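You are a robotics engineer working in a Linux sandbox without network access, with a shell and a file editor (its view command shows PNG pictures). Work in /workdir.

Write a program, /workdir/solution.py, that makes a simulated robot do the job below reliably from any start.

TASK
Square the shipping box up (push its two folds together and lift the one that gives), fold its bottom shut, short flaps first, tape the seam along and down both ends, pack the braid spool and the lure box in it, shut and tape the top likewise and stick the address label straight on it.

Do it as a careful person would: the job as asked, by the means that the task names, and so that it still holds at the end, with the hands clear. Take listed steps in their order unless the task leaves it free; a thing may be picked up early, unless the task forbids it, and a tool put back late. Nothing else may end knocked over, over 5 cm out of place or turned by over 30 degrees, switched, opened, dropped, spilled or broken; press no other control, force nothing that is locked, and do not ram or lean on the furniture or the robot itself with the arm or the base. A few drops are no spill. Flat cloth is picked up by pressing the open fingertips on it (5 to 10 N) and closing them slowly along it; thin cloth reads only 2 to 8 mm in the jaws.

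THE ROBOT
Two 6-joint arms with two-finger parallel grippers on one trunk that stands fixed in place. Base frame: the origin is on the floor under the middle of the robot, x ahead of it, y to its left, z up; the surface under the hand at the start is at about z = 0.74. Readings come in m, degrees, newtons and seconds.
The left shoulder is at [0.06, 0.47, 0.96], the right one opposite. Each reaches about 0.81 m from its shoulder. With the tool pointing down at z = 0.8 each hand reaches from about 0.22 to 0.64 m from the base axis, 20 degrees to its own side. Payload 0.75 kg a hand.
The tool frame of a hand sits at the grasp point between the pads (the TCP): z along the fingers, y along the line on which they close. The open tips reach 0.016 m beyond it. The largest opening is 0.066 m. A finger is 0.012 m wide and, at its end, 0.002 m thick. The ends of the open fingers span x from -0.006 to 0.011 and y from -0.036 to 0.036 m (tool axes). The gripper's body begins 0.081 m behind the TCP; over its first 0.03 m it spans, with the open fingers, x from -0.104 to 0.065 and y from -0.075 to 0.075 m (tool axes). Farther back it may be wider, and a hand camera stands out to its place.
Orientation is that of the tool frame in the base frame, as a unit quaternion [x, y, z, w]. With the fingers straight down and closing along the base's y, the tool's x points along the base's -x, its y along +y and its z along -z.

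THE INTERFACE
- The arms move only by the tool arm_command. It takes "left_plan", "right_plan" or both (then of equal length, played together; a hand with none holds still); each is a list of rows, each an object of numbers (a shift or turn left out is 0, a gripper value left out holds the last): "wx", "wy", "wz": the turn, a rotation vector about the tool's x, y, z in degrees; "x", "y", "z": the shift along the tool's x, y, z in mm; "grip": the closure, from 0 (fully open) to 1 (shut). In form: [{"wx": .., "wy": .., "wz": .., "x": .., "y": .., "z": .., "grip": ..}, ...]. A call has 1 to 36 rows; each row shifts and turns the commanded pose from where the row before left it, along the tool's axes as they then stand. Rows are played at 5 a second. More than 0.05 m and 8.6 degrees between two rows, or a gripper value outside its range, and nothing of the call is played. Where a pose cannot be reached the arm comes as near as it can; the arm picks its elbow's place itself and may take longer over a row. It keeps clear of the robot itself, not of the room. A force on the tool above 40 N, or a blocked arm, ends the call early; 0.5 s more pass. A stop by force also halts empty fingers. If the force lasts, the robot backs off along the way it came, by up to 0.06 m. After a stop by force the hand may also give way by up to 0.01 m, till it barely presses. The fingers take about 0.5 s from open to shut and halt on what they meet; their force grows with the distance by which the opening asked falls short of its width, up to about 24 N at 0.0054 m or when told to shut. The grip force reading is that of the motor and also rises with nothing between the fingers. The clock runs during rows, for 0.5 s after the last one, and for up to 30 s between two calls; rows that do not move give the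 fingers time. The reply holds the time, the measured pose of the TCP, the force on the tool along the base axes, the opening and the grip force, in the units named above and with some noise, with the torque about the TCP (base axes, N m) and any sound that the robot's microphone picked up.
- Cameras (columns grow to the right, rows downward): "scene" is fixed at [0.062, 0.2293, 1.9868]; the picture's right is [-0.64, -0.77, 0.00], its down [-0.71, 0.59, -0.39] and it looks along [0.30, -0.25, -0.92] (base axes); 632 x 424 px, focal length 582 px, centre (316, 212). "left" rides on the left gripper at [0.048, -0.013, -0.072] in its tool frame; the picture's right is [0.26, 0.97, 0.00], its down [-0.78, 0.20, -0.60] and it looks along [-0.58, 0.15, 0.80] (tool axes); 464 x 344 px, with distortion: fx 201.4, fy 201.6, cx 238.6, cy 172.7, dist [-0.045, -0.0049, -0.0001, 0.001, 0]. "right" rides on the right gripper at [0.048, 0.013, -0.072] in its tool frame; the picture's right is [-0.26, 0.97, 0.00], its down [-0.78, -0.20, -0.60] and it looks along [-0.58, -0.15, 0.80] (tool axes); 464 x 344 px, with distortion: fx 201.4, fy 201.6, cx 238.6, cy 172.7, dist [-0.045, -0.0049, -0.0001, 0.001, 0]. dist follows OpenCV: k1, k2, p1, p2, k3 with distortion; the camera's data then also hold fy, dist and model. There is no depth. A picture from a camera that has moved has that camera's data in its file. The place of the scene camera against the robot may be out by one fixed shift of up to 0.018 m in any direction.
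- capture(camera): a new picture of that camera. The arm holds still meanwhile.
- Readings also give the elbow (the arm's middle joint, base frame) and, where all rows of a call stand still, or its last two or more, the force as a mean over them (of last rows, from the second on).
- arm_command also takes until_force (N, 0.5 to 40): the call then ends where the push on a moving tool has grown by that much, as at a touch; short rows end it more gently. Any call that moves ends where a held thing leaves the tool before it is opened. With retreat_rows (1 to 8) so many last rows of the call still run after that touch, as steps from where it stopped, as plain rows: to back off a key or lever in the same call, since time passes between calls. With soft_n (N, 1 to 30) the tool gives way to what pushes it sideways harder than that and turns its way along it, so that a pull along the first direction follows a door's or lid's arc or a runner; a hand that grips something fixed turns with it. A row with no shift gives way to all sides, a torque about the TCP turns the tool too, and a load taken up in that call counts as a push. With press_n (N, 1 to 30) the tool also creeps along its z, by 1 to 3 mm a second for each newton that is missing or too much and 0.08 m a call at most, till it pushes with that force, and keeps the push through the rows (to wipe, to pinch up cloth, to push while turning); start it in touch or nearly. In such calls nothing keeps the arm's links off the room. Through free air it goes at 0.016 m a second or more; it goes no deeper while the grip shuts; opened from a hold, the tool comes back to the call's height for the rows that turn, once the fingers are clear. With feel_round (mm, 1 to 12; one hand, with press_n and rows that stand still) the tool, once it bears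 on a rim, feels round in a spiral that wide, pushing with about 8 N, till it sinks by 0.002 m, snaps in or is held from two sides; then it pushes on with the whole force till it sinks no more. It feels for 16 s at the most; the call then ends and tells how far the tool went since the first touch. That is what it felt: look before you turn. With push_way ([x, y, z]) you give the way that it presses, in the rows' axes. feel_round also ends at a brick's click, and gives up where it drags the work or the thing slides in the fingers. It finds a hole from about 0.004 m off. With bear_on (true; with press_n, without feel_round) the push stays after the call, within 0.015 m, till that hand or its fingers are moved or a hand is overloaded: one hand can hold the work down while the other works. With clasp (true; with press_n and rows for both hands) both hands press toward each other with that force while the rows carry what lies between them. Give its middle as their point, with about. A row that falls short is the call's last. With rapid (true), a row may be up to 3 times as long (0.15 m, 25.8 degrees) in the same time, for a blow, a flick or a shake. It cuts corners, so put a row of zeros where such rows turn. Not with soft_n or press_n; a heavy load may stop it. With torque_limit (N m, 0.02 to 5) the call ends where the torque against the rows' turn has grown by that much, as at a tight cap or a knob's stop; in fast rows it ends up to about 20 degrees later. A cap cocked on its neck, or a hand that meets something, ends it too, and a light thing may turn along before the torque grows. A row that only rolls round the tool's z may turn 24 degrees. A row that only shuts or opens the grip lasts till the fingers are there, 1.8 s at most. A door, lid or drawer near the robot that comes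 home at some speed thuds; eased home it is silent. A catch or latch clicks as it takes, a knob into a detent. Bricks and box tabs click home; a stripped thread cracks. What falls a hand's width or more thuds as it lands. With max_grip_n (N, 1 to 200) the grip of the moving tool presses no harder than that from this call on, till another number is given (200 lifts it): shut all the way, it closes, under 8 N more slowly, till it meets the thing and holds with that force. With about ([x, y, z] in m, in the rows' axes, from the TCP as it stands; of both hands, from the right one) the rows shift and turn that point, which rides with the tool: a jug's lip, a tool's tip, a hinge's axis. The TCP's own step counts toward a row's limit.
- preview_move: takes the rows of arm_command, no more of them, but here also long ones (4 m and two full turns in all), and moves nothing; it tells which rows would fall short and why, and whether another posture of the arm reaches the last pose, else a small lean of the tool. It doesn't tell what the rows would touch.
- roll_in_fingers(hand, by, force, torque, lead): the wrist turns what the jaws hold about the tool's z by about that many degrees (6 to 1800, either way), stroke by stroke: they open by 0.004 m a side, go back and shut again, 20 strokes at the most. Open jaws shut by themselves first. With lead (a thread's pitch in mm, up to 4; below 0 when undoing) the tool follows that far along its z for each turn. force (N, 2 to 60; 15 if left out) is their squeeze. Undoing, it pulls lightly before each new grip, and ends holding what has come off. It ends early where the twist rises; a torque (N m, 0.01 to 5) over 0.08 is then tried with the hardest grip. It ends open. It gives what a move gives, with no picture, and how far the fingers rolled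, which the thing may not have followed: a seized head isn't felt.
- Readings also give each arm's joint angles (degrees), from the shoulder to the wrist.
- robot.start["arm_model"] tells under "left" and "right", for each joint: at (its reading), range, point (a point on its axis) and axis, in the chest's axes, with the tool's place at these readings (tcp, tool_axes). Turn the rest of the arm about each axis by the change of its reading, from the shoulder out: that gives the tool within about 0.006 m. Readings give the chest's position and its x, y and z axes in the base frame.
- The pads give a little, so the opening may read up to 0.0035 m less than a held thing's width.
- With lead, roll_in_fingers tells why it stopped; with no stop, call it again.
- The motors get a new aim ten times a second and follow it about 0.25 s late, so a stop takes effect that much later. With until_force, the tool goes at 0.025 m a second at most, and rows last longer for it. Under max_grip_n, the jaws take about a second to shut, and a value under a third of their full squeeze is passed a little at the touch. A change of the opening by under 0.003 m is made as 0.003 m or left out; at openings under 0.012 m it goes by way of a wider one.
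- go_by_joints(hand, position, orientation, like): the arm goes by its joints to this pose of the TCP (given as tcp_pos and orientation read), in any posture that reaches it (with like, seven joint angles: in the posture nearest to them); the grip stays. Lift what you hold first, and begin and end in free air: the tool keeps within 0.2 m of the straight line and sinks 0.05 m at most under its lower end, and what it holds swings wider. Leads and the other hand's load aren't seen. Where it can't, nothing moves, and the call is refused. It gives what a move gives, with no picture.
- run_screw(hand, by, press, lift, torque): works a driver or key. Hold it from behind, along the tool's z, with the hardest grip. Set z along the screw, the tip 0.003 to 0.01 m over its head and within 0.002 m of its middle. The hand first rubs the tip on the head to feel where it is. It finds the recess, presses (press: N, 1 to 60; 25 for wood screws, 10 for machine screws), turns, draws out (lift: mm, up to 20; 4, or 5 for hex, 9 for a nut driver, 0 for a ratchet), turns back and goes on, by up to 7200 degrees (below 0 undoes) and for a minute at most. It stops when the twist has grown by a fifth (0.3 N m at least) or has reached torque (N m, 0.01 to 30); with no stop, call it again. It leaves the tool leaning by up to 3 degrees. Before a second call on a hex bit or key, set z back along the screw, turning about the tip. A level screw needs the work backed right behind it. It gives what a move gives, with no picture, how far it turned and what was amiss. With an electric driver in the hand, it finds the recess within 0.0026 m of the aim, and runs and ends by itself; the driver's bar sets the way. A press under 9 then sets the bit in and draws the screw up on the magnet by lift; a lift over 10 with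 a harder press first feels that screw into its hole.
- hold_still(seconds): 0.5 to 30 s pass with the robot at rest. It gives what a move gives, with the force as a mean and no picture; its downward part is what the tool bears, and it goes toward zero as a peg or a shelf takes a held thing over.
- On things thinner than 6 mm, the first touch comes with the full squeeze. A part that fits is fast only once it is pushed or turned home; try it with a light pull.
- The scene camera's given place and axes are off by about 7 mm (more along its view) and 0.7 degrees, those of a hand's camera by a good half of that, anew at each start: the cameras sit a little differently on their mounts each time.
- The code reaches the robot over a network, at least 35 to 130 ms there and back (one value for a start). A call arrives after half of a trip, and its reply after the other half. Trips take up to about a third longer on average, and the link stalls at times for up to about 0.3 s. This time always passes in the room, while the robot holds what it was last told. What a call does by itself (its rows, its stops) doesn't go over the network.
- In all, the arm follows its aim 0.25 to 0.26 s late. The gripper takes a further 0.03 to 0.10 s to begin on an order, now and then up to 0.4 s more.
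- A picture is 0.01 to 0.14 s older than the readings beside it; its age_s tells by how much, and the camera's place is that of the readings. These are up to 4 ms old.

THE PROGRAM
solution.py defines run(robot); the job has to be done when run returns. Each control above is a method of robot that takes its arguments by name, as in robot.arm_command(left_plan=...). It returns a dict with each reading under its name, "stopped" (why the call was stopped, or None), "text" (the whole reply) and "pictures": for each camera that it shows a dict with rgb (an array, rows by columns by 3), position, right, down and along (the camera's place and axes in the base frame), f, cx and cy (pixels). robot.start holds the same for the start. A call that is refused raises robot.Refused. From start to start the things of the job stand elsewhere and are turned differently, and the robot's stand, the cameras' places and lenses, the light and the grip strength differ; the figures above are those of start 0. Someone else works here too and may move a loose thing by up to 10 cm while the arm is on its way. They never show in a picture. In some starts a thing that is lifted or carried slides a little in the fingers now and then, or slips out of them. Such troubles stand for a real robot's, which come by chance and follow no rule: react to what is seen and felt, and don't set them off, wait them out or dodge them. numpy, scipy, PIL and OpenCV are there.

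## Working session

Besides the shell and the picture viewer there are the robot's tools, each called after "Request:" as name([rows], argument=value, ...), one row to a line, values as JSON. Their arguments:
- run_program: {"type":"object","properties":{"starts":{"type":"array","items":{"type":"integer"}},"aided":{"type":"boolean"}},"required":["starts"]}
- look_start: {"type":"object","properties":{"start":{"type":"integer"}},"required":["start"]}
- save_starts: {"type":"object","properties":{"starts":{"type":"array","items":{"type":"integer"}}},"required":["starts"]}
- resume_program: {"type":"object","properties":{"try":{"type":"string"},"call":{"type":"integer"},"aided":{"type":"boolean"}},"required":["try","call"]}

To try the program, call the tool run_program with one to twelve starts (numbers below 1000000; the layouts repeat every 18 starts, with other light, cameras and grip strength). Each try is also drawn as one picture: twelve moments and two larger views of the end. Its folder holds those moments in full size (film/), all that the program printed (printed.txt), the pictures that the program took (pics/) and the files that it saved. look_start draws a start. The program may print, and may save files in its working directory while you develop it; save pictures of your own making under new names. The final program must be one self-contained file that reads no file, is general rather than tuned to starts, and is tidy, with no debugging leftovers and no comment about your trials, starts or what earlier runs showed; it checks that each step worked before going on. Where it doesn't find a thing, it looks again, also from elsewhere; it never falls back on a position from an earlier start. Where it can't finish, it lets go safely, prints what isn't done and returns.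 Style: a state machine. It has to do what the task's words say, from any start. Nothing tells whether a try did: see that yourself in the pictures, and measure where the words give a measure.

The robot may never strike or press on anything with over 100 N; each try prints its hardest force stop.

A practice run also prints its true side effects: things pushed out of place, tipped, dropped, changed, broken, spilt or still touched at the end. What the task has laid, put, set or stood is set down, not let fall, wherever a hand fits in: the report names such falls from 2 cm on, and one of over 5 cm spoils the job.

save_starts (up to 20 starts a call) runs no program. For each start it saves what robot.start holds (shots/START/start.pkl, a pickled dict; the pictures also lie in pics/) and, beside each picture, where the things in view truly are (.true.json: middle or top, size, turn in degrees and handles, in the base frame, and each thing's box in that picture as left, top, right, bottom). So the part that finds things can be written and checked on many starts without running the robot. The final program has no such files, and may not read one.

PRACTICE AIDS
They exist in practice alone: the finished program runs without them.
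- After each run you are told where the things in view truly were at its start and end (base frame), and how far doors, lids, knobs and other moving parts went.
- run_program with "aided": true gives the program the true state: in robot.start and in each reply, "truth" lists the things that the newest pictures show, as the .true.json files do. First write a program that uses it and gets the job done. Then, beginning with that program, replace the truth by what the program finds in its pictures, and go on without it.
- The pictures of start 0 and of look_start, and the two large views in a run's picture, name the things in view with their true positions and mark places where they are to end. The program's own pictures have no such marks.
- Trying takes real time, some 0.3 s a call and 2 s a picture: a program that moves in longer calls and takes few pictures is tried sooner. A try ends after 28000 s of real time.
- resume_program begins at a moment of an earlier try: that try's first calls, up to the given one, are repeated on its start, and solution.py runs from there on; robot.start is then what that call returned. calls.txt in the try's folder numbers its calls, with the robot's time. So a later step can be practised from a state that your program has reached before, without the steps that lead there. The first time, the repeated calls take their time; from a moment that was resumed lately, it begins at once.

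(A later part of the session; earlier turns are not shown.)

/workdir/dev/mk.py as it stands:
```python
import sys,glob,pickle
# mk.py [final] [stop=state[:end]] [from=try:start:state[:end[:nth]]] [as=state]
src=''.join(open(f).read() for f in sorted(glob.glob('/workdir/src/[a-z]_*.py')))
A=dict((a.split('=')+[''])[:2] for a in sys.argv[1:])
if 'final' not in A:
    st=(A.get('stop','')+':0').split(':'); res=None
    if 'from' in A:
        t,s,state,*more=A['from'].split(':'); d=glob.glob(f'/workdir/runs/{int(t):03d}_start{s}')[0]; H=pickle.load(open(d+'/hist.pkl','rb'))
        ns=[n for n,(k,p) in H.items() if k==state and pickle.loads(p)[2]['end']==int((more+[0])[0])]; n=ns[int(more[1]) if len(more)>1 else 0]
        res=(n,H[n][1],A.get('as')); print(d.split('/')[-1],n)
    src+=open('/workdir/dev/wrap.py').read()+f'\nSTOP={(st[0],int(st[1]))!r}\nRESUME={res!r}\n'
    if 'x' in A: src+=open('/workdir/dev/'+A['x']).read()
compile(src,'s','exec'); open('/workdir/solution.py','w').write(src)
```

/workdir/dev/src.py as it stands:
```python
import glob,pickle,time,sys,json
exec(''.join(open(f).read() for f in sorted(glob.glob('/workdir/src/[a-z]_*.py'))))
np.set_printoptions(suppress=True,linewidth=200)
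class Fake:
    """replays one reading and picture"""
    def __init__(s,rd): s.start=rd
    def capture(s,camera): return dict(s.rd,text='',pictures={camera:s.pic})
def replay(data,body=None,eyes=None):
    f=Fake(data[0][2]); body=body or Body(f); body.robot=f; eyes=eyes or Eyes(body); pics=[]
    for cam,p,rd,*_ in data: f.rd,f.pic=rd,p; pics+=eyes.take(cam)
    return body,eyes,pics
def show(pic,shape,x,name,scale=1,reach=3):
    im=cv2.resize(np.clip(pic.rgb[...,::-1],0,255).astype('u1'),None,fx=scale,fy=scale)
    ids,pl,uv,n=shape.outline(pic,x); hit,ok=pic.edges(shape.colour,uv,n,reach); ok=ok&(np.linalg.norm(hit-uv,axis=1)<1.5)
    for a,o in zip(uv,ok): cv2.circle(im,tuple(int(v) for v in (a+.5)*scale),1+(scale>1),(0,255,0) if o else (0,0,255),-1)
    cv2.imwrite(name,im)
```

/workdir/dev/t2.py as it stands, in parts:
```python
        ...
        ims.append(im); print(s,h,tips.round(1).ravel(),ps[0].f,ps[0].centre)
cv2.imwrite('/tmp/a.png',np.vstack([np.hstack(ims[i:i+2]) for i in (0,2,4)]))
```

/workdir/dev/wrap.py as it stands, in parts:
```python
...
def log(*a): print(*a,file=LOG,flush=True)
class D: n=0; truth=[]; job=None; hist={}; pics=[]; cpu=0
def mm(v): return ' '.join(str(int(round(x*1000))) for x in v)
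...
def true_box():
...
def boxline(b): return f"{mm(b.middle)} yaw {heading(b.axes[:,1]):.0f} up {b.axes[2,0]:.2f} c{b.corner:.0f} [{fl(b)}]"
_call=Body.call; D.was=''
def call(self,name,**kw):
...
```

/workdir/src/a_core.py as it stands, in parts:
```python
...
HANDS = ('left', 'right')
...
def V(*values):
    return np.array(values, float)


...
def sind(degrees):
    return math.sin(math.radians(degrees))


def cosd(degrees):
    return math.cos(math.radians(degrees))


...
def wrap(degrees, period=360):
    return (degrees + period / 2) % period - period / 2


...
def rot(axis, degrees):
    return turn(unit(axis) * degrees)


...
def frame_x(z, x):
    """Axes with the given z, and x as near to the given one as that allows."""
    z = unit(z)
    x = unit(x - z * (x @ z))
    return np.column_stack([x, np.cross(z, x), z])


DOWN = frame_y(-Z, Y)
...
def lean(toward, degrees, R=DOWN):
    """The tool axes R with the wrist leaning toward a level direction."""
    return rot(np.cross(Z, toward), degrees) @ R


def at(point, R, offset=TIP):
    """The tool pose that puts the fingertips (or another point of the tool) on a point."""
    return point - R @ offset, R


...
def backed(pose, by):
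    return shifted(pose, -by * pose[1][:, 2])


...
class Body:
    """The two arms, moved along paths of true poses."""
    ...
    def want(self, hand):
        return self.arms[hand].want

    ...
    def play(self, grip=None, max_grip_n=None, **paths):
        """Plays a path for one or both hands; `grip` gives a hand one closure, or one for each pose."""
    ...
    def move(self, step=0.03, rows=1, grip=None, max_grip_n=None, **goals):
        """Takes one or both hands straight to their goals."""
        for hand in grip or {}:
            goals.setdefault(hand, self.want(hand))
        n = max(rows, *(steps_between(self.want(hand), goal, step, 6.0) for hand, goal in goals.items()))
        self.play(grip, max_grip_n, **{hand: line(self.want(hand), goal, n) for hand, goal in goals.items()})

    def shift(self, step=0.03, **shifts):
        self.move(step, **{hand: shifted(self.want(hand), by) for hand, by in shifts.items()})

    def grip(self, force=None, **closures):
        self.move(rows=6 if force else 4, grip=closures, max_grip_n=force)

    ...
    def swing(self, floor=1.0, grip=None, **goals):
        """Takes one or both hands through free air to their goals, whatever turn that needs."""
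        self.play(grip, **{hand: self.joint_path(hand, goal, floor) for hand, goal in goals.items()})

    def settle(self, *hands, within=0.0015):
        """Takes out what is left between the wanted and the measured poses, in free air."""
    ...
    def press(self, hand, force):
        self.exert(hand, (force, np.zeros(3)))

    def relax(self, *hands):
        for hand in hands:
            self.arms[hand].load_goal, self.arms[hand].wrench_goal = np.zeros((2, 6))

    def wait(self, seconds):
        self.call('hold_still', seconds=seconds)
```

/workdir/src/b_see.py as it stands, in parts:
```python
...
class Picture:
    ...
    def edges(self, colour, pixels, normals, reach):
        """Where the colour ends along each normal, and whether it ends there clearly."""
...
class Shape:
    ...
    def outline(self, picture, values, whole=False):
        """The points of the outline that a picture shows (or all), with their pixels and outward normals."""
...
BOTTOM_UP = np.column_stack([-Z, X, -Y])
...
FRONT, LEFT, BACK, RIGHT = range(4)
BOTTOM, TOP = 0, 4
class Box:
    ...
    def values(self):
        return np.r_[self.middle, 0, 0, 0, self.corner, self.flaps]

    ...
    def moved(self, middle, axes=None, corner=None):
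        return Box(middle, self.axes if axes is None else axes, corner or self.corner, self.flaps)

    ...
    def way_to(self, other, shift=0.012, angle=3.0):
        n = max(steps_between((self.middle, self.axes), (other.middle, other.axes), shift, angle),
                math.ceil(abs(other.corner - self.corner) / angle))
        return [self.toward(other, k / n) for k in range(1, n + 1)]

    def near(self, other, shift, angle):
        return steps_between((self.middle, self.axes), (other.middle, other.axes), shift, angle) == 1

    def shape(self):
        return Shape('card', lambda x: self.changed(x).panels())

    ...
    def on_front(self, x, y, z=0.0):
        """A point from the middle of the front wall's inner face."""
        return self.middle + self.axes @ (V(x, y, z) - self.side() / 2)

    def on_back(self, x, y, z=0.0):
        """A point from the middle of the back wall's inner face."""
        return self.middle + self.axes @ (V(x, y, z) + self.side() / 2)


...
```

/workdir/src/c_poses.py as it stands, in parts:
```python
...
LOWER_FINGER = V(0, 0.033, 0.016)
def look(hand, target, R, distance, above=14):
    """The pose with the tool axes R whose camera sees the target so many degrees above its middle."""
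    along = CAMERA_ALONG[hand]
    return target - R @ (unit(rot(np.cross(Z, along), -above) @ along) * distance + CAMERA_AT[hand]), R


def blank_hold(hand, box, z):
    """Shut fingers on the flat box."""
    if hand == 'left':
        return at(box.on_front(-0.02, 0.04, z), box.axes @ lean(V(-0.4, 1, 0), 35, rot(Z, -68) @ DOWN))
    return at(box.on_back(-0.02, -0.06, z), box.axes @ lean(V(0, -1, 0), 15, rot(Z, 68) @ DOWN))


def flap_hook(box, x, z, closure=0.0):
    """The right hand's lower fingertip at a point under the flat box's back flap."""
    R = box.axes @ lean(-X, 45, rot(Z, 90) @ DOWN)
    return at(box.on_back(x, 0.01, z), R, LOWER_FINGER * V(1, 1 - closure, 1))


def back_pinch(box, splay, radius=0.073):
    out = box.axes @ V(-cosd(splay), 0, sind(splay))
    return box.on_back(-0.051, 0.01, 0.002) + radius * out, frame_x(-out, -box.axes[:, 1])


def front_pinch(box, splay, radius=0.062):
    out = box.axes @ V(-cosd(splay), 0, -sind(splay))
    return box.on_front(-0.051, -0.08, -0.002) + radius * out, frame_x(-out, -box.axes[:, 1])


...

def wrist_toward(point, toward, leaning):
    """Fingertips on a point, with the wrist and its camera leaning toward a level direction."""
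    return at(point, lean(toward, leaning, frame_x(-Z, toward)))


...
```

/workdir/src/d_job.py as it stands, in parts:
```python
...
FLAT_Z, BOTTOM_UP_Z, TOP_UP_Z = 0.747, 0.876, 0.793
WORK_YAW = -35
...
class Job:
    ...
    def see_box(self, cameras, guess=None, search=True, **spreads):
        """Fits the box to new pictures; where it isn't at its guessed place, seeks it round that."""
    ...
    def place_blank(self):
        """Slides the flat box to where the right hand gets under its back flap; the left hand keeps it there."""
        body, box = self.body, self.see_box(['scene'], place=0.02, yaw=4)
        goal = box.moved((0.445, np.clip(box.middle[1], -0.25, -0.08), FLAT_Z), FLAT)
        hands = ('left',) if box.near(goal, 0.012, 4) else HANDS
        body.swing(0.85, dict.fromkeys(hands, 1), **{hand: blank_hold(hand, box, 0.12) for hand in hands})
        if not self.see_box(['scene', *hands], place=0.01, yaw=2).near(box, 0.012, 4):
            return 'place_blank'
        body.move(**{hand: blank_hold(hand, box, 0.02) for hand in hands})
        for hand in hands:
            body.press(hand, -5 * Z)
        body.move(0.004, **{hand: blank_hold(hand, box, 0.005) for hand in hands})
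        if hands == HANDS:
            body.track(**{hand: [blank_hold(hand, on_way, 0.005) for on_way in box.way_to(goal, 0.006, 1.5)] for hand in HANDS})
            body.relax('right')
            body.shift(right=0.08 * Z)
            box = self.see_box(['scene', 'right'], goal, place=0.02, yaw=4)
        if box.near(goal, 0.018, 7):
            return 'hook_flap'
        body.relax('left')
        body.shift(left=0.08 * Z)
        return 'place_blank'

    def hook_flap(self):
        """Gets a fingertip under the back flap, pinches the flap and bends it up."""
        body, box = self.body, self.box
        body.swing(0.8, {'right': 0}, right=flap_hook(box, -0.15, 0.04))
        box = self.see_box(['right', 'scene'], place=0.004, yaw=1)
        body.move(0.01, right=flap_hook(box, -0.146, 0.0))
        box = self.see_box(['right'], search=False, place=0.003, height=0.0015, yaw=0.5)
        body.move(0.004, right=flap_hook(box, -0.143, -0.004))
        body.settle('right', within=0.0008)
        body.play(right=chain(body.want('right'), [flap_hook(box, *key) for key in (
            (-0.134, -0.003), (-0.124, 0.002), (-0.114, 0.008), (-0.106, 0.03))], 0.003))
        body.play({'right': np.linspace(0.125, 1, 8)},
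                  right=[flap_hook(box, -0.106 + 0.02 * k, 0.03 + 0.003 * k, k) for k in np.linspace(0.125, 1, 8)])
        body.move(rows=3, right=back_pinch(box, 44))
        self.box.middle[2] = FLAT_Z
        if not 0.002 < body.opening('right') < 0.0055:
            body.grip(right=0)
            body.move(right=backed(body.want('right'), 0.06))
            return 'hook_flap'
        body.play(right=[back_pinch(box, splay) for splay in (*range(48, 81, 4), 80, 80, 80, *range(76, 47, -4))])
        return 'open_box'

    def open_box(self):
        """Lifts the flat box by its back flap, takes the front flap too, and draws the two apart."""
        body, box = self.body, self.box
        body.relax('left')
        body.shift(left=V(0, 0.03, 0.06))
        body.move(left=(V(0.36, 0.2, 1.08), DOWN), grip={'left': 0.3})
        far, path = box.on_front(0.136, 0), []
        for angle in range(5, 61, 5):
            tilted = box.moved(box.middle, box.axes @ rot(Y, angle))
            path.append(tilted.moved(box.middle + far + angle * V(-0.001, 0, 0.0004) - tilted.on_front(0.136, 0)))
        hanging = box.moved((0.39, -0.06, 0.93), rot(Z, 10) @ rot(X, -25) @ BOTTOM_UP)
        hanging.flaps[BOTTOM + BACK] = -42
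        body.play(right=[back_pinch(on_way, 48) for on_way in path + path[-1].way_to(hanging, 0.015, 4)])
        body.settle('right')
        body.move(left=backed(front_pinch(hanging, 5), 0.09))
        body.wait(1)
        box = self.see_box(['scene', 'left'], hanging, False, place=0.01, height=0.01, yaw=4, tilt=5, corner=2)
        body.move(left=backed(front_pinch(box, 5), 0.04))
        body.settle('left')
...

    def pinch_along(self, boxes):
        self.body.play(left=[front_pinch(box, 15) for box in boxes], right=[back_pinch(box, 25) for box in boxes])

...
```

Request:
run_program(starts=[0,6,1], aided=true)

```text
start 0: the program crashed; ended at 130 s after 61 calls; force stops 0; side effects: order carton left is still touched; picture: runs/068_start0/film.png
truly, at the start (base frame, m): shipping box middle [0.4, -0.09, 0.742], turned -90.0 degrees; braid spool middle [0.358, 0.067, 0.76], turned -87.0 degrees; shipping box inside top [0.355, -0.09, 0.828], turned -90.0 degrees; lure box middle [0.29, 0.14, 0.757], turned -87.0 degrees; address label middle [0.52, 0.14, 0.815], turned -90.0 degrees; shipping box front bottom flap middle [0.306, -0.09, 0.742], turned to 0.0 degrees (shut 90.0, open 0.0); shipping box left bottom flap middle [0.31, -0.055, 0.749], turned to 0.0 degrees (shut 90.0, open 0.0); shipping box back bottom flap middle [0.306, -0.26, 0.752], turned to 0.0 degrees (shut 90.0, open 0.0); shipping box left wall middle [0.4, -0.055, 0.749], turned to 2.0 degrees (shut 90.0, open 0.0); shipping box back wall middle [0.4, -0.26, 0.752], turned to 178.0 degrees (shut 90.0, open 0.0); shipping box front top flap middle [0.494, -0.09, 0.742], turned to 0.0 degrees (shut 90.0, open 0.0); shipping box left top flap middle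 [0.49, -0.055, 0.749], turned to 0.0 degrees (shut 90.0, open 0.0); shipping box back top flap middle [0.494, -0.26, 0.752], turned to 0.0 degrees (shut 90.0, open 0.0); label feeder middle [0.546, 0.14, 0.777], turned -90.0 degrees; red tape gun middle [0.414, -0.491, 0.769], turned 10.0 degrees; leaflet middle [0.734, -0.175, 0.873], turned -90.0 degrees
truly, at the end (base frame, m): braid spool middle [0.358, 0.067, 0.76], turned -87.0 degrees; shipping box inside top [0.405, -0.088, 0.828], turned -89.0 degrees; lure box middle [0.29, 0.14, 0.757], turned -87.0 degrees; address label middle [0.52, 0.14, 0.815], turned -90.0 degrees; shipping box left wall middle [0.449, -0.053, 0.749], turned to 2.0 degrees (shut 90.0, open 0.0); shipping box left bottom flap middle [0.359, -0.054, 0.749], turned to 0.0 degrees (shut 90.0, open 0.0); shipping box back bottom flap middle [0.359, -0.259, 0.752], turned to 0.0 degrees (shut 90.0, open 0.0); shipping box front bottom flap middle [0.356, -0.089, 0.742], turned to 0.2 degrees (shut 90.0, open 0.0); shipping box left top flap middle [0.539, -0.051, 0.749], turned to 0.0 degrees (shut 90.0, open 0.0); shipping box front top flap middle [0.544, -0.086, 0.742], turned to 0.0 degrees (shut 90.0, open 0.0); shipping box back wall middle [0.453, -0.258, 0.752], turned to 178.0 degrees (shut 90.0, open 0.0); label feeder middle [0.546, 0.14, 0.777], turned -90.0 degrees; shipping box back top flap middle [0.546, -0.256, 0.752], turned to 0.0 degrees (shut 90.0, open 0.0); red tape gun middle [0.414, -0.491, 0.769], turned 10.0 degrees; leaflet middle [0.734, -0.175, 0.873], turned -90.0 degrees
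truly, parts that move: shipping box front bottom flap turns from 90 (shut) to 0 (open) degrees: 0 at the start, 0 to 0.2 on the way, 0.2 at the end; shipping box left bottom flap turns from 90 (shut) to 0 (open) degrees: 0 at the start, 0 to 0 on the way, 0 at the end; shipping box back bottom flap turns from 90 (shut) to 0 (open) degrees: 0 at the start, 0 to 0 on the way, 0 at the end; shipping box left wall turns from 90 (shut) to 0 (open) degrees: 2 at the start, 2 to 2 on the way, 2 at the end; shipping box back wall turns from 90 (shut) to 0 (open) degrees: 178 at the start, 178 to 178 on the way, 178 at the end; shipping box front top flap turns from 90 (shut) to 0 (open) degrees: 0 at the start, 0 to 0 on the way, 0 at the end; shipping box left top flap turns from 90 (shut) to 0 (open) degrees: 0 at the start, 0 to 0 on the way, 0 at the end; shipping box back top flap turns from 90 (shut) to 0 (open) degrees: 0 at the start, 0 to 0 on the way, 0 at the end
Traceback (most recent call last):
  File "solution.py", line 1162, in run
    job.run()
    ~~~~~~~^^
  File "solution.py", line 928, in run
    self.state = self.step(self.state)
                 ~~~~~~~~~^^^^^^^^^^^^
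  File "solution.py", line 1137, in step
    r=_step(self,state)
  File "solution.py", line 931, in step
    return getattr(self, state)()
           ~~~~~~~~~~~~~~~~~~~~^^
  File "solution.py", line 1009, in hook_flap
    body.move(0.01, right=flap_hook(box, -0.146, 0.0))
    ~~~~~~~~~^^^^^^^^^^^^^^^^^^^^^^^^^^^^^^^^^^^^^^^^^
  File "solution.py", line 353, in move
    self.play(grip, max_grip_n, **{hand: line(self.want(hand), goal, n) for hand, goal in goals.items()})
    ~~~~~~~~~^^^^^^^^^^^^^^^^^^^^^^^^^^^^^^^^^^^^^^^^^^^^^^^^^^^^^^^^^^^^^^^^^^^^^^^^^^^^^^^^^^^^^^^^^^^^
  File "solution.py", line 346, in play
    raise Blocked(reply['stopped'] or 'a pose was out of reach')
<run_path>.Blocked: a pose was out of reach

start 6: the program crashed; ended at 207 s after 105 calls; force stops 0; side effects: order carton back bottom is still touched; picture: runs/068_start6/film.png
truly, at the start (base frame, m): shipping box middle [0.329, -0.102, 0.742], turned -75.0 degrees; braid spool middle [0.303, 0.188, 0.76], turned 84.0 degrees; shipping box inside top [0.286, -0.114, 0.828], turned -75.0 degrees; lure box middle [0.405, 0.12, 0.757], turned -109.0 degrees; address label middle [0.552, 0.164, 0.815], turned -93.0 degrees; label feeder middle [0.578, 0.163, 0.777], turned -93.0 degrees; shipping box left top flap middle [0.407, -0.045, 0.749], turned to 0.0 degrees (shut 90.0, open 0.0); shipping box left wall middle [0.32, -0.069, 0.749], turned to 2.0 degrees (shut 90.0, open 0.0); shipping box front top flap middle [0.42, -0.078, 0.742], turned to 0.0 degrees (shut 90.0, open 0.0); shipping box left bottom flap middle [0.233, -0.092, 0.749], turned to 0.0 degrees (shut 90.0, open 0.0); shipping box front bottom flap middle [0.239, -0.127, 0.742], turned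 to 0.0 degrees (shut 90.0, open 0.0); shipping box back bottom flap middle [0.283, -0.291, 0.752], turned to 0.0 degrees (shut 90.0, open 0.0); shipping box back wall middle [0.374, -0.266, 0.752], turned to 178.0 degrees (shut 90.0, open 0.0); black crank grip middle [0.43, 0.485, 0.766], turned -90.0 degrees; shipping box back top flap middle [0.464, -0.242, 0.752], turned to 0.0 degrees (shut 90.0, open 0.0); gold cap nut middle [0.5, 0.5, 0.757], turned -90.0 degrees
truly, at the end (base frame, m): shipping box middle [0.47, -0.031, 0.923], turned -171.0 degrees; braid spool middle [0.303, 0.188, 0.76], turned 84.0 degrees; shipping box inside top [0.483, -0.106, 0.984], turned -171.0 degrees; lure box middle [0.405, 0.12, 0.757], turned -109.0 degrees; address label middle [0.552, 0.164, 0.815], turned -93.0 degrees; shipping box back bottom flap middle [0.306, -0.076, 1.017], turned to -34.4 degrees (shut 90.0, open 0.0); shipping box right bottom flap middle [0.266, -0.05, 1.014], turned to 0.2 degrees (shut 90.0, open 0.0); shipping box back wall middle [0.304, -0.07, 0.927], turned to 177.4 degrees (shut 90.0, open 0.0); shipping box right wall middle [0.268, -0.068, 0.926], turned to 2.6 degrees (shut 90.0, open 0.0); shipping box front bottom flap middle [0.468, -0.012, 1.015], turned to 0.2 degrees (shut 90.0, open 0.0); shipping box left bottom flap middle [0.504, -0.015, 1.012], turned to 0.0 degrees (shut 90.0, open 0.0); shipping box back top flap middle [0.307, -0.09, 0.835], turned to -1.2 degrees (shut 90.0, open 0.0); shipping box right top flap middle [0.271, -0.087, 0.838], turned to 1.2 degrees (shut 90.0, open 0.0); shipping box front top flap middle [0.472, -0.051, 0.831], turned to 0.6 degrees (shut 90.0, open 0.0); label feeder middle [0.578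, 0.163, 0.777], turned -93.0 degrees
truly, parts that move: shipping box left top flap turns from 90 (shut) to 0 (open) degrees: 0 at the start, -0.3 to 0 on the way, -0.3 at the end; shipping box left wall turns from 90 (shut) to 0 (open) degrees: 2 at the start, 2 to 2.6 on the way, 2.6 at the end; shipping box front top flap turns from 90 (shut) to 0 (open) degrees: 0 at the start, 0 to 0.6 on the way, 0.6 at the end; shipping box left bottom flap turns from 90 (shut) to 0 (open) degrees: 0 at the start, 0 to 0 on the way, 0 at the end; shipping box front bottom flap turns from 90 (shut) to 0 (open) degrees: 0 at the start, 0 to 0.3 on the way, 0.2 at the end; shipping box back bottom flap turns from 90 (shut) to 0 (open) degrees: 0 at the start, -47.7 to 0.4 on the way, -34.4 at the end; shipping box back wall turns from 90 (shut) to 0 (open) degrees: 178 at the start, 177.4 to 178 on the way, 177.4 at the end; shipping box back top flap turns from 90 (shut) to 0 (open) degrees: 0 at the start, -4 to 0 on the way, -1.2 at the end
Traceback (most recent call last):
  File "solution.py", line 1162, in run
    job.run()
    ~~~~~~~^^
  File "solution.py", line 928, in run
    self.state = self.step(self.state)
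                 ~~~~~~~~~^^^^^^^^^^^^
  File "solution.py", line 1137, in step
    r=_step(self,state)
  File "solution.py", line 931, in step
    return getattr(self, state)()
           ~~~~~~~~~~~~~~~~~~~~^^
  File "solution.py", line 1042, in open_box
    box = self.see_box(['scene', 'left'], hanging, False, place=0.01, height=0.01, yaw=4, tilt=5, corner=2)
  File "solution.py", line 1128, in see
    b=_see(self,*a,**k); t=true_box()
  File "solution.py", line 947, in see_box
    raise Trouble('the box is not seen')
<run_path>.Trouble: the box is not seen

start 1: the program crashed; ended at 133 s after 63 calls; force stops 0; side effects: order carton left is still touched; picture: runs/068_start1/film.png
truly, at the start (base frame, m): shipping box middle [0.384, -0.011, 0.742], turned -107.0 degrees; braid spool middle [0.436, 0.177, 0.76], turned -137.0 degrees; lure box middle [0.342, 0.328, 0.757], turned 112.0 degrees; address label middle [0.551, 0.245, 0.815], turned -115.0 degrees; shipping box front bottom flap middle [0.294, 0.016, 0.742], turned to 0.0 degrees (shut 90.0, open 0.0); shipping box back bottom flap middle [0.245, -0.147, 0.752], turned to 0.0 degrees (shut 90.0, open 0.0); shipping box left bottom flap middle [0.307, 0.049, 0.749], turned to 0.0 degrees (shut 90.0, open 0.0); shipping box back wall middle [0.335, -0.174, 0.752], turned to 178.0 degrees (shut 90.0, open 0.0); shipping box left wall middle [0.394, 0.023, 0.749], turned to 2.0 degrees (shut 90.0, open 0.0); shipping box front top flap middle [0.474, -0.037, 0.742], turned to 0.0 degrees (shut 90.0, open 0.0); shipping box back top flap middle [0.425, -0.2, 0.752], turned to 0.0 degrees (shut 90.0, open 0.0); shipping box left top flap middle [0.48, -0.003, 0.749],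 turned to 0.0 degrees (shut 90.0, open 0.0); label feeder middle [0.575, 0.234, 0.777], turned -115.0 degrees; black crank grip middle [0.43, 0.585, 0.766], turned -90.0 degrees; gold cap nut middle [0.5, 0.6, 0.757], turned -90.0 degrees; red tape gun middle [0.45, -0.395, 0.769], turned 24.0 degrees
truly, at the end (base frame, m): braid spool middle [0.436, 0.177, 0.76], turned -137.0 degrees; shipping box inside top [0.399, -0.009, 0.828], turned -90.0 degrees; lure box middle [0.342, 0.328, 0.757], turned 112.0 degrees; address label middle [0.551, 0.245, 0.815], turned -115.0 degrees; shipping box left wall middle [0.443, 0.027, 0.749], turned to 2.0 degrees (shut 90.0, open 0.0); shipping box left bottom flap middle [0.353, 0.026, 0.749], turned to 0.0 degrees (shut 90.0, open 0.0); shipping box back bottom flap middle [0.351, -0.179, 0.752], turned to 0.0 degrees (shut 90.0, open 0.0); shipping box front bottom flap middle [0.35, -0.009, 0.742], turned to 0.1 degrees (shut 90.0, open 0.0); shipping box right bottom flap middle [0.355, -0.214, 0.745], turned to -0.0 degrees (shut 90.0, open 0.0); shipping box left top flap middle [0.533, 0.028, 0.749], turned to 0.0 degrees (shut 90.0, open 0.0); shipping box front top flap middle [0.537, -0.007, 0.742], turned to 0.0 degrees (shut 90.0, open 0.0); shipping box back wall middle [0.445, -0.178, 0.752], turned to 178.0 degrees (shut 90.0, open 0.0); shipping box back top flap middle [0.539, -0.177, 0.752], turned to -0.0 degrees (shut 90.0, open 0.0); label feeder middle [0.575, 0.234, 0.777], turned -115.0 degrees; red tape gun middle [0.45, -0.395, 0.769], turned 23.0 degrees; leaflet middle [0.734, -0.075, 0.873], turned -90.0 degrees
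truly, parts that move: shipping box front bottom flap turns from 90 (shut) to 0 (open) degrees: 0 at the start, 0 to 0.1 on the way, 0.1 at the end; shipping box back bottom flap turns from 90 (shut) to 0 (open) degrees: 0 at the start, 0 to 0 on the way, 0 at the end; shipping box left bottom flap turns from 90 (shut) to 0 (open) degrees: 0 at the start, 0 to 0 on the way, 0 at the end; shipping box back wall turns from 90 (shut) to 0 (open) degrees: 178 at the start, 178 to 178 on the way, 178 at the end; shipping box left wall turns from 90 (shut) to 0 (open) degrees: 2 at the start, 2 to 2 on the way, 2 at the end; shipping box front top flap turns from 90 (shut) to 0 (open) degrees: 0 at the start, 0 to 0 on the way, 0 at the end; shipping box back top flap turns from 90 (shut) to 0 (open) degrees: 0 at the start, 0 to 0 on the way, -0 at the end; shipping box left top flap turns from 90 (shut) to 0 (open) degrees: 0 at the start, 0 to 0 on the way, 0 at the end
Traceback (most recent call last):
  File "solution.py", line 1162, in run
    job.run()
    ~~~~~~~^^
  File "solution.py", line 928, in run
    self.state = self.step(self.state)
                 ~~~~~~~~~^^^^^^^^^^^^
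  File "solution.py", line 1137, in step
    r=_step(self,state)
  File "solution.py", line 931, in step
    return getattr(self, state)()
           ~~~~~~~~~~~~~~~~~~~~^^
  File "solution.py", line 1009, in hook_flap
    body.move(0.01, right=flap_hook(box, -0.146, 0.0))
    ~~~~~~~~~^^^^^^^^^^^^^^^^^^^^^^^^^^^^^^^^^^^^^^^^^
  File "solution.py", line 353, in move
    self.play(grip, max_grip_n, **{hand: line(self.want(hand), goal, n) for hand, goal in goals.items()})
    ~~~~~~~~~^^^^^^^^^^^^^^^^^^^^^^^^^^^^^^^^^^^^^^^^^^^^^^^^^^^^^^^^^^^^^^^^^^^^^^^^^^^^^^^^^^^^^^^^^^^^
  File "solution.py", line 346, in play
    raise Blocked(reply['stopped'] or 'a pose was out of reach')
<run_path>.Blocked: a pose was out of reach
```

```bash
cd /workdir; cat > dev/L <<'E'
#!/bin/bash
# L try start [from-pattern] [lines] : the log of a try
d=$(ls -d /workdir/runs/$(printf %03d $1)_start$2); grep -v ' cap ' $d/log.txt | sed -n "/${3:-.}/,\$p" | head -${4:-200} | cut -c1-${W:-190}; grep -v '^ *File\|^ *[~^]\+$' $d/printed.txt | tail -${P:-0} | cut -c1-200
E
dev/L 68 0 share; dev/L 68 6 share; dev/L 68 1 'hook_flap'
```

```text
      fit card share 1.00
#43 t109 |l 295 420 1048 e -5 0 -2 F -3 -0 -2 w66.0
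#44 t110 |r 302 -523 1080 e 2 -3 0 F 1 -1 -0 w66.0
    scene [  5.8  -6.  -26.5  -0.2   0.8  -0.5]
    left [-0.3 -0.3  0.3  0.2  0.5 -1.9 -2.1  0.7 -2.   0.5 -3.8 -1.5 -0.1 -0.1  0.2]
    right [-0.5 -0.   0.1  0.8  3.  -5.5  2.3  0.   1.7 -7.4 -0.8  3.5 -0.5  0.1  0.2]
== place_blank end 0 at call 44 cpu 4
      fit card share 1.00
      seen 393 -175 747 yaw 90 up 0.00 c2 [0 0 0 0 0 0 0 0] ERR -7 0 0 [ 0.   0.  -0.2] c0
#46 t114 |l 368 -43 880 e -2 -2 3 F -4 7 1 w0.0 |r 373 -324 886 e 0 0 0 F 1 -0 2 w0.0 || 400 -175 747 yaw 90 up 0.00 c2 [0 0 0 ? 0 0 0 ?]
      fit card share 1.00
      seen 393 -175 747 yaw 90 up 0.00 c2 [0 0 0 0 0 0 0 0] ERR -7 0 0 [-0.1  0.  -0. ] c0
#50 t116 |l 368 -43 781 e -1 -1 4 F -1 1 3 w0.0 |r 372 -324 786 e 0 0 0 F 2 0 3 w0.0
#51 t117 |l 367 -42 767 e -2 -1 5 F -7 10 15 w0.0 |r 371 -325 772 e -2 0 2 F -2 -4 19 w0.0
#52 t118 |l 380 -48 768 e -7 -6 6 F -6 6 11 w0.0 |r 389 -326 772 e -1 -1 1 F -9 -2 14 w0.0 || 414 -175 746 yaw 92 up 0.00 c2 [0 0 0 ? 0 0 0 ?]
#53 t120 |l 402 -46 768 e -2 -4 6 F -8 6 13 w0.0 |r 408 -323 772 e 1 1 1 F -11 -3 19 w0.0 || 434 -173 746 yaw 92 up 0.00 c2 [0 0 0 ? 0 0 0 ?]
#54 t121 |l 420 -46 768 e -1 -4 6 F -10 7 15 w0.0 |r 424 -322 772 e -1 2 2 F -11 -3 18 w0.0 || 450 -172 747 yaw 91 up 0.00 c2 [0 0 0 ? 0 0 0 ?]
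#55 t122 |r 426 -328 849 e 1 -3 -1 F -0 0 -4 w0.0 || 451 -173 747 yaw 91 up 0.00 c2 [0 0 0 ? 0 0 0 ?]
      fit card share 0.99
      seen 443 -173 747 yaw 91 up 0.00 c2 [0 0 0 0 0 0 0 0] ERR -8 0 0 [ 0.1  0.  -0.3] c0
== hook_flap end 0 at call 57 cpu 4
#58 t129 |r 307 -252 823 e 1 -2 -2 F 1 2 3 w65.6
      fit card share 0.93
      seen 445 -173 747 yaw 91 up 0.00 c2 [0 0 0 0 0 0 0 0] ERR -7 0 0 [ 0.1  0.  -0.4] c0
#61 t130 |r 308 -252 822 e -4 -2 37 F 1 0 3 w65.6
    !! None ["right hand out of reach, approached as far as the arm can: row 1 (row 1: the arm would meet the robot's body; short by 0.007 m and 0.0 degrees)"]
      fit card share 0.96
#43 t111 |l 296 422 1047 e -4 2 -3 F -1 1 -2 w66.0
#44 t112 |r 302 -523 1081 e 2 -3 1 F -1 -0 -0 w66.0
    scene [ -3.9  13.3 -22.1  -1.1   0.3   0.3]
    left [-0.3 -0.4 -0.1  1.2  2.1 -1.   1.   0.6 -5.3  1.5  1.5  0.9 -0.  -0.1 -0.1]
    right [ 0.  -0.1 -0.3  1.7  0.3 -1.9 -0.2 -2.1 -1.3  1.5  3.   0.5 -0.4 -0.   0.1]
== place_blank end 0 at call 44 cpu 4
      fit card share 0.97
      seen 350 -182 747 yaw 106 up 0.00 c2 [0 0 0 0 0 0 0 0] ERR -2 2 0 [0.  0.  0.4] c0
#46 t118 |l 292 -62 880 e 0 -2 3 F -2 7 1 w0.0 |r 371 -330 884 e 0 1 -1 F 0 -0 4 w0.0 || 351 -184 747 yaw 105 up 0.00 c2 [0 0 0 ? 0 0 0 ?]
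      fit card share 0.96
      seen 350 -183 747 yaw 106 up 0.00 c2 [0 0 0 0 0 0 0 0] ERR -1 2 0 [-0.1 -0.   0.7] c0
#50 t120 |l 290 -62 780 e -2 -2 3 F -0 0 1 w0.0 |r 372 -331 785 e 1 1 0 F 1 0 3 w0.0
#51 t121 |l 289 -60 767 e -3 0 5 F -4 9 15 w0.0 |r 370 -332 771 e -2 -1 1 F -1 -2 15 w0.0 || 352 -185 747 yaw 105 up 0.00 c2 [0 0 0 ? 0 0 0 ?]
#52 t122 |l 302 -67 768 e -14 -10 6 F -7 5 10 w0.0 |r 382 -333 771 e 0 -1 1 F -9 -3 11 w0.0 || 361 -186 747 yaw 106 up 0.00 c2 [0 0 0 ? 0 0 0 ?]
#53 t124 |l 345 -54 768 e 5 0 5 F -7 6 12 w0.0 |r 391 -330 771 e 0 3 1 F -7 -0 11 w0.0 || 389 -182 747 yaw 99 up 0.00 c2 [0 0 0 ? 0 0 0 ?]
#54 t125 |l 358 -58 768 e -6 -6 5 F -10 6 16 w0.0 |r 401 -334 771 e 0 -1 1 F -8 -1 12 w0.0 || 400 -186 747 yaw 98 up 0.00 c2 [0 0 0 ? 0 0 0 ?]
#55 t126 |l 388 -54 768 e -1 -3 5 F -9 6 14 w0.0 |r 411 -332 771 e 0 0 1 F -10 -1 16 w0.0 || 420 -184 747 yaw 95 up 0.00 c2 [0 0 0 ? 0 0 0 ?]
#56 t127 |l 413 -51 768 e 0 -2 6 F -9 3 13 w0.0 |r 422 -330 771 e 1 1 1 F -10 -2 17 w0.0 || 439 -184 747 yaw 92 up 0.00 c2 [0 0 0 ? 0 0 0 ?]
#57 t128 |l 423 -51 768 e 1 -2 6 F -8 4 13 w0.0 |r 424 -330 771 e -1 1 1 F -9 -0 18 w0.0 || 445 -184 747 yaw 90 up 0.00 c2 [0 0 0 ? 0 0 0 ?]
#58 t129 |r 427 -334 849 e 2 -3 -2 F 0 0 -3 w0.0 || 445 -184 747 yaw 90 up 0.00 c2 [0 -0 0 ? 0 0 0 ?]
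      fit card share 0.96
      seen 445 -182 747 yaw 91 up 0.00 c2 [0 0 0 0 0 0 0 0] ERR -1 2 0 [0.1 0.  0.6] c0
== hook_flap end 0 at call 60 cpu 4
#61 t137 |r 306 -258 823 e -1 0 -2 F 1 1 3 w66.0 || 446 -184 747 yaw 90 up 0.00 c2 [0 -0 0 -0 0 0 0 -0]
      fit card share 1.00
      seen 445 -182 747 yaw 90 up 0.00 c2 [0 0 0 0 0 0 0 0] ERR -1 2 0 [0.1 0.  0.1] c0
#64 t139 |r 311 -254 783 e 0 2 -2 F -2 -2 4 w66.0 || 446 -184 747 yaw 90 up 0.00 c2 [0 -0 0 -0 0 0 0 ?]
      fit card share 0.93
      seen 446 -181 747 yaw 90 up 0.00 c2 [0 0 0 0 0 0 0 0] ERR 0 3 0 [ 0.1 -0.  -0.1] c0
#66 t140 |r 315 -253 780 e 1 3 -1 F -1 -3 2 w66.0
#67 t141 |r 312 -259 778 e -3 -3 -2 F 1 -1 3 w66.0
#68 t142 |r 317 -254 782 e 2 2 1 F -1 -1 -4 w66.0
#69 t147 |r 353 -254 816 e 1 2 1 F -1 -0 -4 w66.0 || 464 -177 747 yaw 93 up 0.00 c2 [0 -0 0 -0 0 0 -1 ?]
#70 t149 |r 350 -252 796 e 2 4 1 F 1 -0 3 w0.0
#71 t150 |r 342 -257 803 e 0 -1 0 F 3 3 -5 w0.0
#72 t153 |r 342 -256 803 e 0 0 1 F -0 1 1 w66.0
#73 t154 |r 300 -257 846 e 1 -1 2 F 2 3 -4 w66.0
== hook_flap end 0 at call 73 cpu 4
#74 t156 |r 309 -254 826 e 2 2 1 F -2 -2 3 w66.0
      fit card share 0.99
      seen 464 -175 747 yaw 94 up 0.00 c2 [0 0 0 0 0 0 0 0] ERR 0 2 0 [0.1 0.  0.3] c0
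#77 t157 |r 337 -255 785 e 1 3 0 F -2 -2 3 w66.0
      fit card share 0.89
      seen 464 -177 748 yaw 94 up 0.00 c2 [0 0 0 0 0 0 0 0] ERR 0 0 1 [0.1 0.  0.4] c0
#79 t159 |r 340 -257 782 e 2 3 1 F -2 -2 4 w66.0
#80 t160 |r 338 -261 782 e 0 0 1 F 2 0 1 w66.0
#81 t164 |r 372 -262 809 e -3 -4 -6 F -3 -0 -9 w66.0 || 480 -173 752 yaw 97 up 0.00 c2 [0 -0 -13 -0 0 0 -1 ?]
#82 t166 |r 373 -257 795 e 1 2 0 F 0 -1 3 w0.0 || 486 -169 747 yaw 99 up 0.00 c2 [0 0 -0 0 0 0 -1 ?]
#83 t168 |r 363 -259 802 e -2 -1 -1 F 3 2 -5 w0.0
#84 t170 |r 363 -259 802 e -2 -1 -1 F -1 -1 2 w66.0
#85 t171 |r 320 -263 843 e -3 -1 -2 F 3 3 -4 w66.0
== hook_flap end 0 at call 85 cpu 5
#86 t172 |r 330 -261 823 e -1 0 -1 F -3 -3 3 w66.0
      fit card share 0.98
      seen 486 -166 747 yaw 99 up 0.00 c2 [0 0 0 0 0 0 0 0] ERR 0 3 0 [0.1 0.  0.1] c0
#89 t174 |r 365 -262 783 e -1 0 -2 F -3 -3 3 w66.0
      fit card share 0.90
      seen 486 -168 748 yaw 99 up 0.00 c2 [0 0 0 0 0 0 0 0] ERR 0 1 1 [0.1 0.  0.2] c0
#91 t176 |r 369 -264 781 e 1 0 -1 F -2 -1 4 w66.0
#92 t177 |r 368 -265 780 e -1 -1 -2 F 3 2 -5 w66.0
#93 t178 |r 369 -262 782 e 0 1 0 F 0 -1 -4 w66.0
#94 t182 |r 392 -258 803 e -13 -1 -13 F -11 -2 -8 w66.0 || 491 -167 747 yaw 100 up 0.00 c2 [0 0 -17 0 0 0 -2 ?]
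#95 t185 |r 399 -256 798 e -3 2 2 F -10 -3 12 w3.7 || 493 -166 747 yaw 100 up 0.00 c2 [0 0 -38 0 0 0 -4 ?]
#96 t186 |r 394 -257 802 e -2 2 -3 F 6 6 -10 w2.8 || 488 -169 747 yaw 99 up 0.00 c2 [0 0 -41 0 0 0 -1 ?]
#97 t190 |r 398 -255 807 e -2 3 1 F 0 1 4 w2.5 || 487 -170 747 yaw 99 up 0.00 c2 [0 0 -48 0 0 0 -1 ?]
== open_box end 0 at call 97 cpu 5
#98 t192 |l 420 -18 820 e -2 1 -2 F 6 -6 -3 w0.0 || 486 -168 747 yaw 99 up 0.00 c2 [0 0 -48 0 0 0 -1 ?]
#99 t195 |l 360 198 1079 e 0 -2 -1 F 0 0 -3 w46.2 || 486 -168 747 yaw 99 up 0.00 c2 [0 0 -47 0 0 0 -1 ?]
#100 t203 |r 315 -86 1041 e -3 -1 -4 F 6 6 1 w2.5 || 383 -52 920 yaw 10 up -0.98 c3 [0 0 -34 0 1 -0 -1 ?]
#101 t204 |r 317 -84 1045 e -1 0 0 F 1 1 -3 w2.5 || 387 -51 925 yaw 9 up -0.98 c3 [0 0 -34 0 1 -0 -1 ?]
#102 t206 |l 377 40 1107 e 0 -2 2 F -6 6 -5 w46.2
#103 t207
      fit card share 0.38
== hook_flap end 0 at call 59 cpu 4
#60 t132 |r 307 -167 823 e -1 2 -2 F 1 0 2 w65.8
      fit card share 1.00
      seen 445 -93 747 yaw 90 up 0.00 c2 [0 0 0 0 0 0 0 0] ERR 1 0 0 [ 0.1  0.  -0.6] c0
#63 t133 |r 307 -167 821 e -5 1 36 F -0 1 3 w65.8
    !! None ["right hand out of reach, approached as far as the arm can: row 1 (row 1: the arm would meet the robot's body; short by 0.006 m and 0.0 degrees)"]
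```

```bash
cd /workdir/dev; cat >> src.py <<'E'
def load(t,s,n):
    d=glob.glob(f'/workdir/runs/{int(t):03d}_start{s}')[0]; cam,rgb,f,c,pose,tool,screens,truth=pickle.load(open(f'{d}/p{int(n):04d}.pkl','rb'))
    p=object.__new__(Picture); p.camera,p.rgb,p.f,p.centre,p.pose,p.tool,p.screens,p.truth,p.maps=cam,rgb.astype('f4'),f,c,pose,tool,screens,truth,{}
    p.size=V(rgb.shape[1],rgb.shape[0]); return p
def numbers(t,s): return sorted(int(f[-8:-4]) for f in glob.glob(f'/workdir/runs/{int(t):03d}_start{s}/p[0-9]*.pkl'))
_w=open('/workdir/dev/wrap.py').read(); exec(_w[_w.index('class D:'):_w.index('_call=Body.call')])
def truth_box(p):
    D.truth=p.truth; b=true_box()
    if b: b.flaps=np.nan_to_num(b.flaps)
    return b
def overlay(p,shape=None,x=None,scale=1,text=''):
    im=cv2.resize(np.clip(p.rgb[...,::-1],0,255).astype('u1'),None,fx=scale,fy=scale)
    if shape:
        ids,pl,uv,n=shape.outline(p,x); hit,ok=p.edges(shape.colour,uv,n,3); ok=ok&(np.linalg.norm(hit-uv,axis=1)<1.5)
        for a,o in zip(uv,ok): cv2.circle(im,tuple(int(v) for v in (a+.5)*scale),1+(scale>1),(0,255,0) if o else (0,0,255),-1)
    cv2.putText(im,text,(3,14),0,0.5,(0,255,255),1); return im
def sheet(ims,cols=3,name='/tmp/a.png'):
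    h,w=max(i.shape[0] for i in ims),max(i.shape[1] for i in ims); rows=-(-len(ims)//cols); o=np.zeros((rows*h,cols*w,3),'u1')
    for k,i in enumerate(ims): o[k//cols*h:k//cols*h+i.shape[0],k%cols*w:k%cols*w+i.shape[1]]=i
    cv2.imwrite(name,o)
E
cat > v.py <<'E'
from src import *
# v.py try start n n n [b] [c3] [s1.0]
a=sys.argv[3:]; o={x[0]:x[1:] for x in a if x[0].isalpha()}; N=numbers(*sys.argv[1:3]); ns=[]
for x in a:
    if x[0]=='-': ns+=N[int(x):]
    elif ':' in x: lo,hi=map(int,x.split(':')); ns+=[n for n in N if lo<=n<=hi]
    elif x[0].isdigit(): ns.append(int(x))
ims=[]
for n in ns:
    p=load(*sys.argv[1:3],n); b=truth_box(p) if 'b' in o else None; s=float(o.get('s',1))*(0.78 if p.camera=='scene' else 1)
    if 'k' in o and p.camera[0] not in o['k']: continue
    ims.append(overlay(p,b and b.shape(),b and b.values(),s,f'{n} {p.camera}'))
sheet(ims,int(o.get('c',3)))
E
python3 v.py 68 6 62 65 104 105 b c2
```

```text
(no output)
```

View /tmp/a.png

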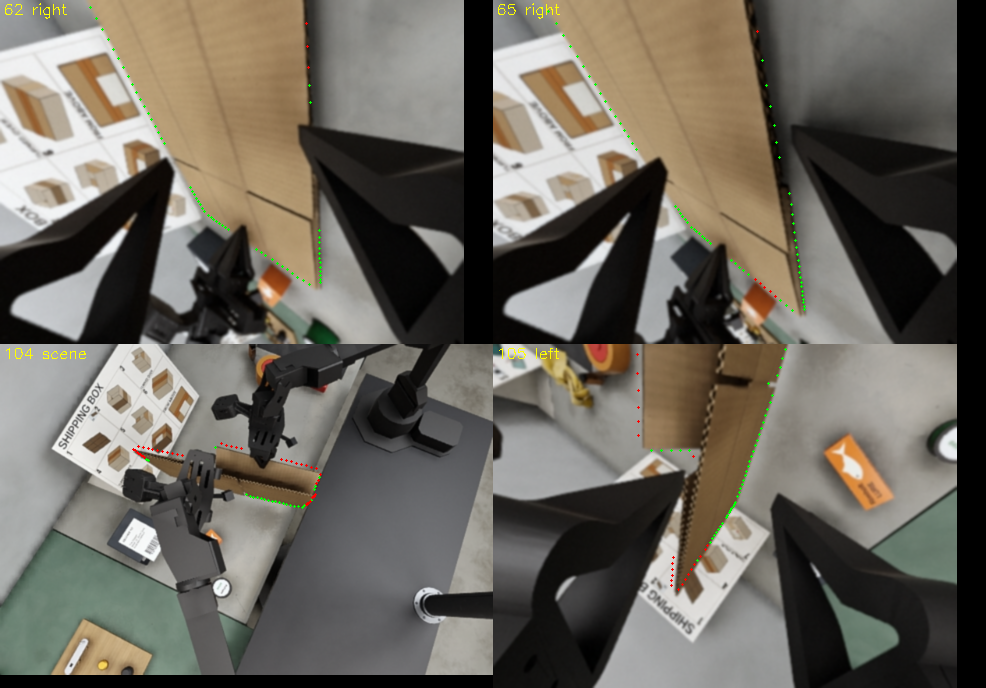

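```bash
cd /workdir; python3 - <<'E'
s=open('src/c_poses.py').read()
a=s.index('def blank_hold'); b=s.index('def back_pinch')
s=s[:a]+'''def blank_hold(hand, box, z):
    """Shut fingers on the flat box."""
    if hand == 'left':
        across = np.clip(-0.185 - box.middle[1], 0, 0.06)
        return at(box.on_front(-0.035, across, z), box.axes @ lean(V(-0.4, 1, 0), 35, rot(Z, -68) @ DOWN))
    return at(box.on_back(-0.02, -0.06, z), box.axes @ lean(V(0, -1, 0), 15, rot(Z, 68) @ DOWN))


def flap_hook(box, radius, angle):
    """The right hand's lower fingertip at a place about the hinge of the flat box's back flap."""
    R = box.axes @ lean(-X, 45, rot(Z, 90) @ DOWN)
    return at(box.on_back(-0.051 - radius * cosd(angle), 0.01, radius * sind(angle)), R, LOWER_FINGER)


'''+s[b:]
s=s.replace('''def wrist_toward(point, toward, leaning):
    """Fingertips on a point, with the wrist and its camera leaning toward a level direction."""
    return at(point, lean(toward, leaning, frame_x(-Z, toward)))
''','''def facing(toward, leaning):
    """Tool axes with the wrist and its camera leaning toward a level direction."""
    return lean(toward, leaning, frame_x(-Z, toward))


def wrist_toward(point, toward, leaning):
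    return at(point, facing(toward, leaning))
''')
open('src/c_poses.py','w').write(s)
s=open('src/d_job.py').read()
s=s.replace("goal = box.moved((0.445,","goal = box.moved((0.46,").replace("box.near(goal, 0.012, 4) else","box.near(goal, 0.008, 3) else").replace("box.near(goal, 0.018, 7)","box.near(goal, 0.012, 6)")
a=s.index('    def hook_flap'); b=s.index('    def pinch_along')
s=s[:a]+'''    def hook_flap(self):
        """Gets a fingertip under the edge of the back flap and bends it up, so that it stays ajar."""
        body = self.body
        body.press('left', -8 * Z)
        body.swing(0.8, {'right': 0}, left=body.want('left'), right=flap_hook(self.box, 0.108, 22))
        box = self.see_box(['right', 'scene'], place=0.004, height=0.001, yaw=1)
        ajar = max(0, -box.flaps[BOTTOM + BACK] - 3)
        low, deep = -4.0 + 0.3 * ajar, 0.0805 - 0.0008 * min(ajar, 15)
        body.move(0.008, right=flap_hook(box, 0.094, low))
        body.settle('right', within=0.001)
        body.move(0.003, right=flap_hook(box, deep, low))
        body.play(right=[flap_hook(box, deep - 0.00018 * (angle - low), angle) for angle in np.arange(low, 62, 2.0)])
        body.move(0.012, right=flap_hook(box, 0.115, 50))
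        body.move(right=backed(back_pinch(box, 45), 0.06))
        box.flaps[BOTTOM + BACK] = -20
        box = self.see_box(['right', 'scene'], search=False, place=0.005, yaw=2, flaps=(0, 0, 20, 0, 0, 0, 0, 0))
        box.middle[2] = FLAT_Z
        return 'pinch_flap' if box.flaps[BOTTOM + BACK] < -18 else 'hook_flap'

    def pinch_flap(self):
        """Pinches the back flap and bends it well back, away from the front flap."""
        body, box = self.body, self.box
        splay = np.clip(-box.flaps[BOTTOM + BACK], 30, 50)
        pinch = back_pinch(box, splay)[0], back_pinch(box, 45)[1]
        body.move(right=backed(pinch, 0.04))
        body.move(0.01, right=pinch)
        body.grip(right=1)
        if not self.pinches_card('right'):
            body.grip(right=0)
            body.move(right=backed(pinch, 0.06))
            return 'hook_flap'
        body.play(right=[back_pinch(box, splay) for splay in (*range(46, 83, 4), 82, 82, 82, 82, *range(78, 47, -4))])
        return 'lift_blank'

    def pinches_card(self, hand):
        return 0.001 < self.body.opening(hand) < 0.0055

    def lift_blank(self):
        """Tips the flat box up on its far edge and lets it hang from the right hand."""
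        body, box = self.body, self.box
        body.relax('left')
        body.shift(left=V(0, 0.03, 0.06))
        body.swing(0.95, {'left': 0.3}, left=look('left', V(0.39, -0.05, 0.93), facing(Y, 20), 0.33))
        far, path = box.on_front(0.136, 0), []
        for angle in range(5, 61, 5):
            tilted = box.moved(box.middle, box.axes @ rot(Y, angle))
            path.append(tilted.moved(box.middle + far + angle * V(-0.0012, 0, 0.0004) - tilted.on_front(0.136, 0)))
        held = box.moved((0.39, -0.06, 0.93), rot(Z, 10) @ rot(X, -25) @ BOTTOM_UP)
        body.play(right=[back_pinch(on_way, 48) for on_way in path + path[-1].way_to(held, 0.015, 4)])
        body.settle('right')
        self.box = held.moved(held.middle, rot(Z, 10) @ rot(X, -13) @ BOTTOM_UP)
        self.box.middle += back_pinch(held, 48)[0] - back_pinch(self.box, 36)[0]
        self.box.flaps[BOTTOM + BACK] = -36
        return 'take_front_flap'

    def take_front_flap(self):
        body = self.body
        body.wait(1)
        box = self.see_box(['scene', 'left'], search=False, place=0.01, height=0.01, yaw=4, tilt=6, corner=1,
                           flaps=(0, 0, 8, 0, 0, 0, 0, 0))
        viewpoint = body.want('left')
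        body.swing(1.08, left=backed(front_pinch(box, 5), 0.07))
        body.settle('left')
        body.move(0.01, left=front_pinch(box, 5))
        body.grip(left=1)
        if self.pinches_card('left'):
            return 'open_box'
        body.grip(left=0.3)
        body.move(left=backed(front_pinch(box, 5), 0.07))
        body.swing(1.08, left=viewpoint)
        return 'take_front_flap'

    def open_box(self):
        """Draws the two flaps apart, bends the corners past square so that they stay, and sets the box down."""
        body, box = self.body, self.box
        upright = box.moved((0.40, -0.13, 0.905), rot(Z, 5) @ BOTTOM_UP, 90)
        bent = upright.moved(upright.middle, corner=148)
        opening = box.way_to(upright, angle=2)
        splay = -box.flaps[BOTTOM + BACK]
        parts = np.linspace(0, 1, len(opening))
        body.play(left=[front_pinch(on_way, 5 + 10 * k) for on_way, k in zip(opening, parts)],
                  right=[back_pinch(on_way, splay + (25 - splay) * k) for on_way, k in zip(opening, parts)])
        self.pinch_along(upright.way_to(bent, angle=2))
        body.wait(8)
        goal = upright.moved(self.work + 0.897 * Z, rot(Z, WORK_YAW) @ BOTTOM_UP)
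        down = goal.moved(self.work + BOTTOM_UP_Z * Z)
        self.pinch_along(bent.way_to(upright, angle=4) + upright.way_to(goal) + goal.way_to(down, 0.004))
        body.grip(left=0.4, right=0.4)
        body.move(**{hand: backed(body.want(hand), 0.07) for hand in HANDS})
        down.flaps[[BOTTOM + FRONT, BOTTOM + BACK]] = -10, -33
        self.box = down
        return 'check_square'

'''+s[b:]
open('src/d_job.py','w').write(s)
E
python3 dev/mk.py
```

```text
(no output)
```

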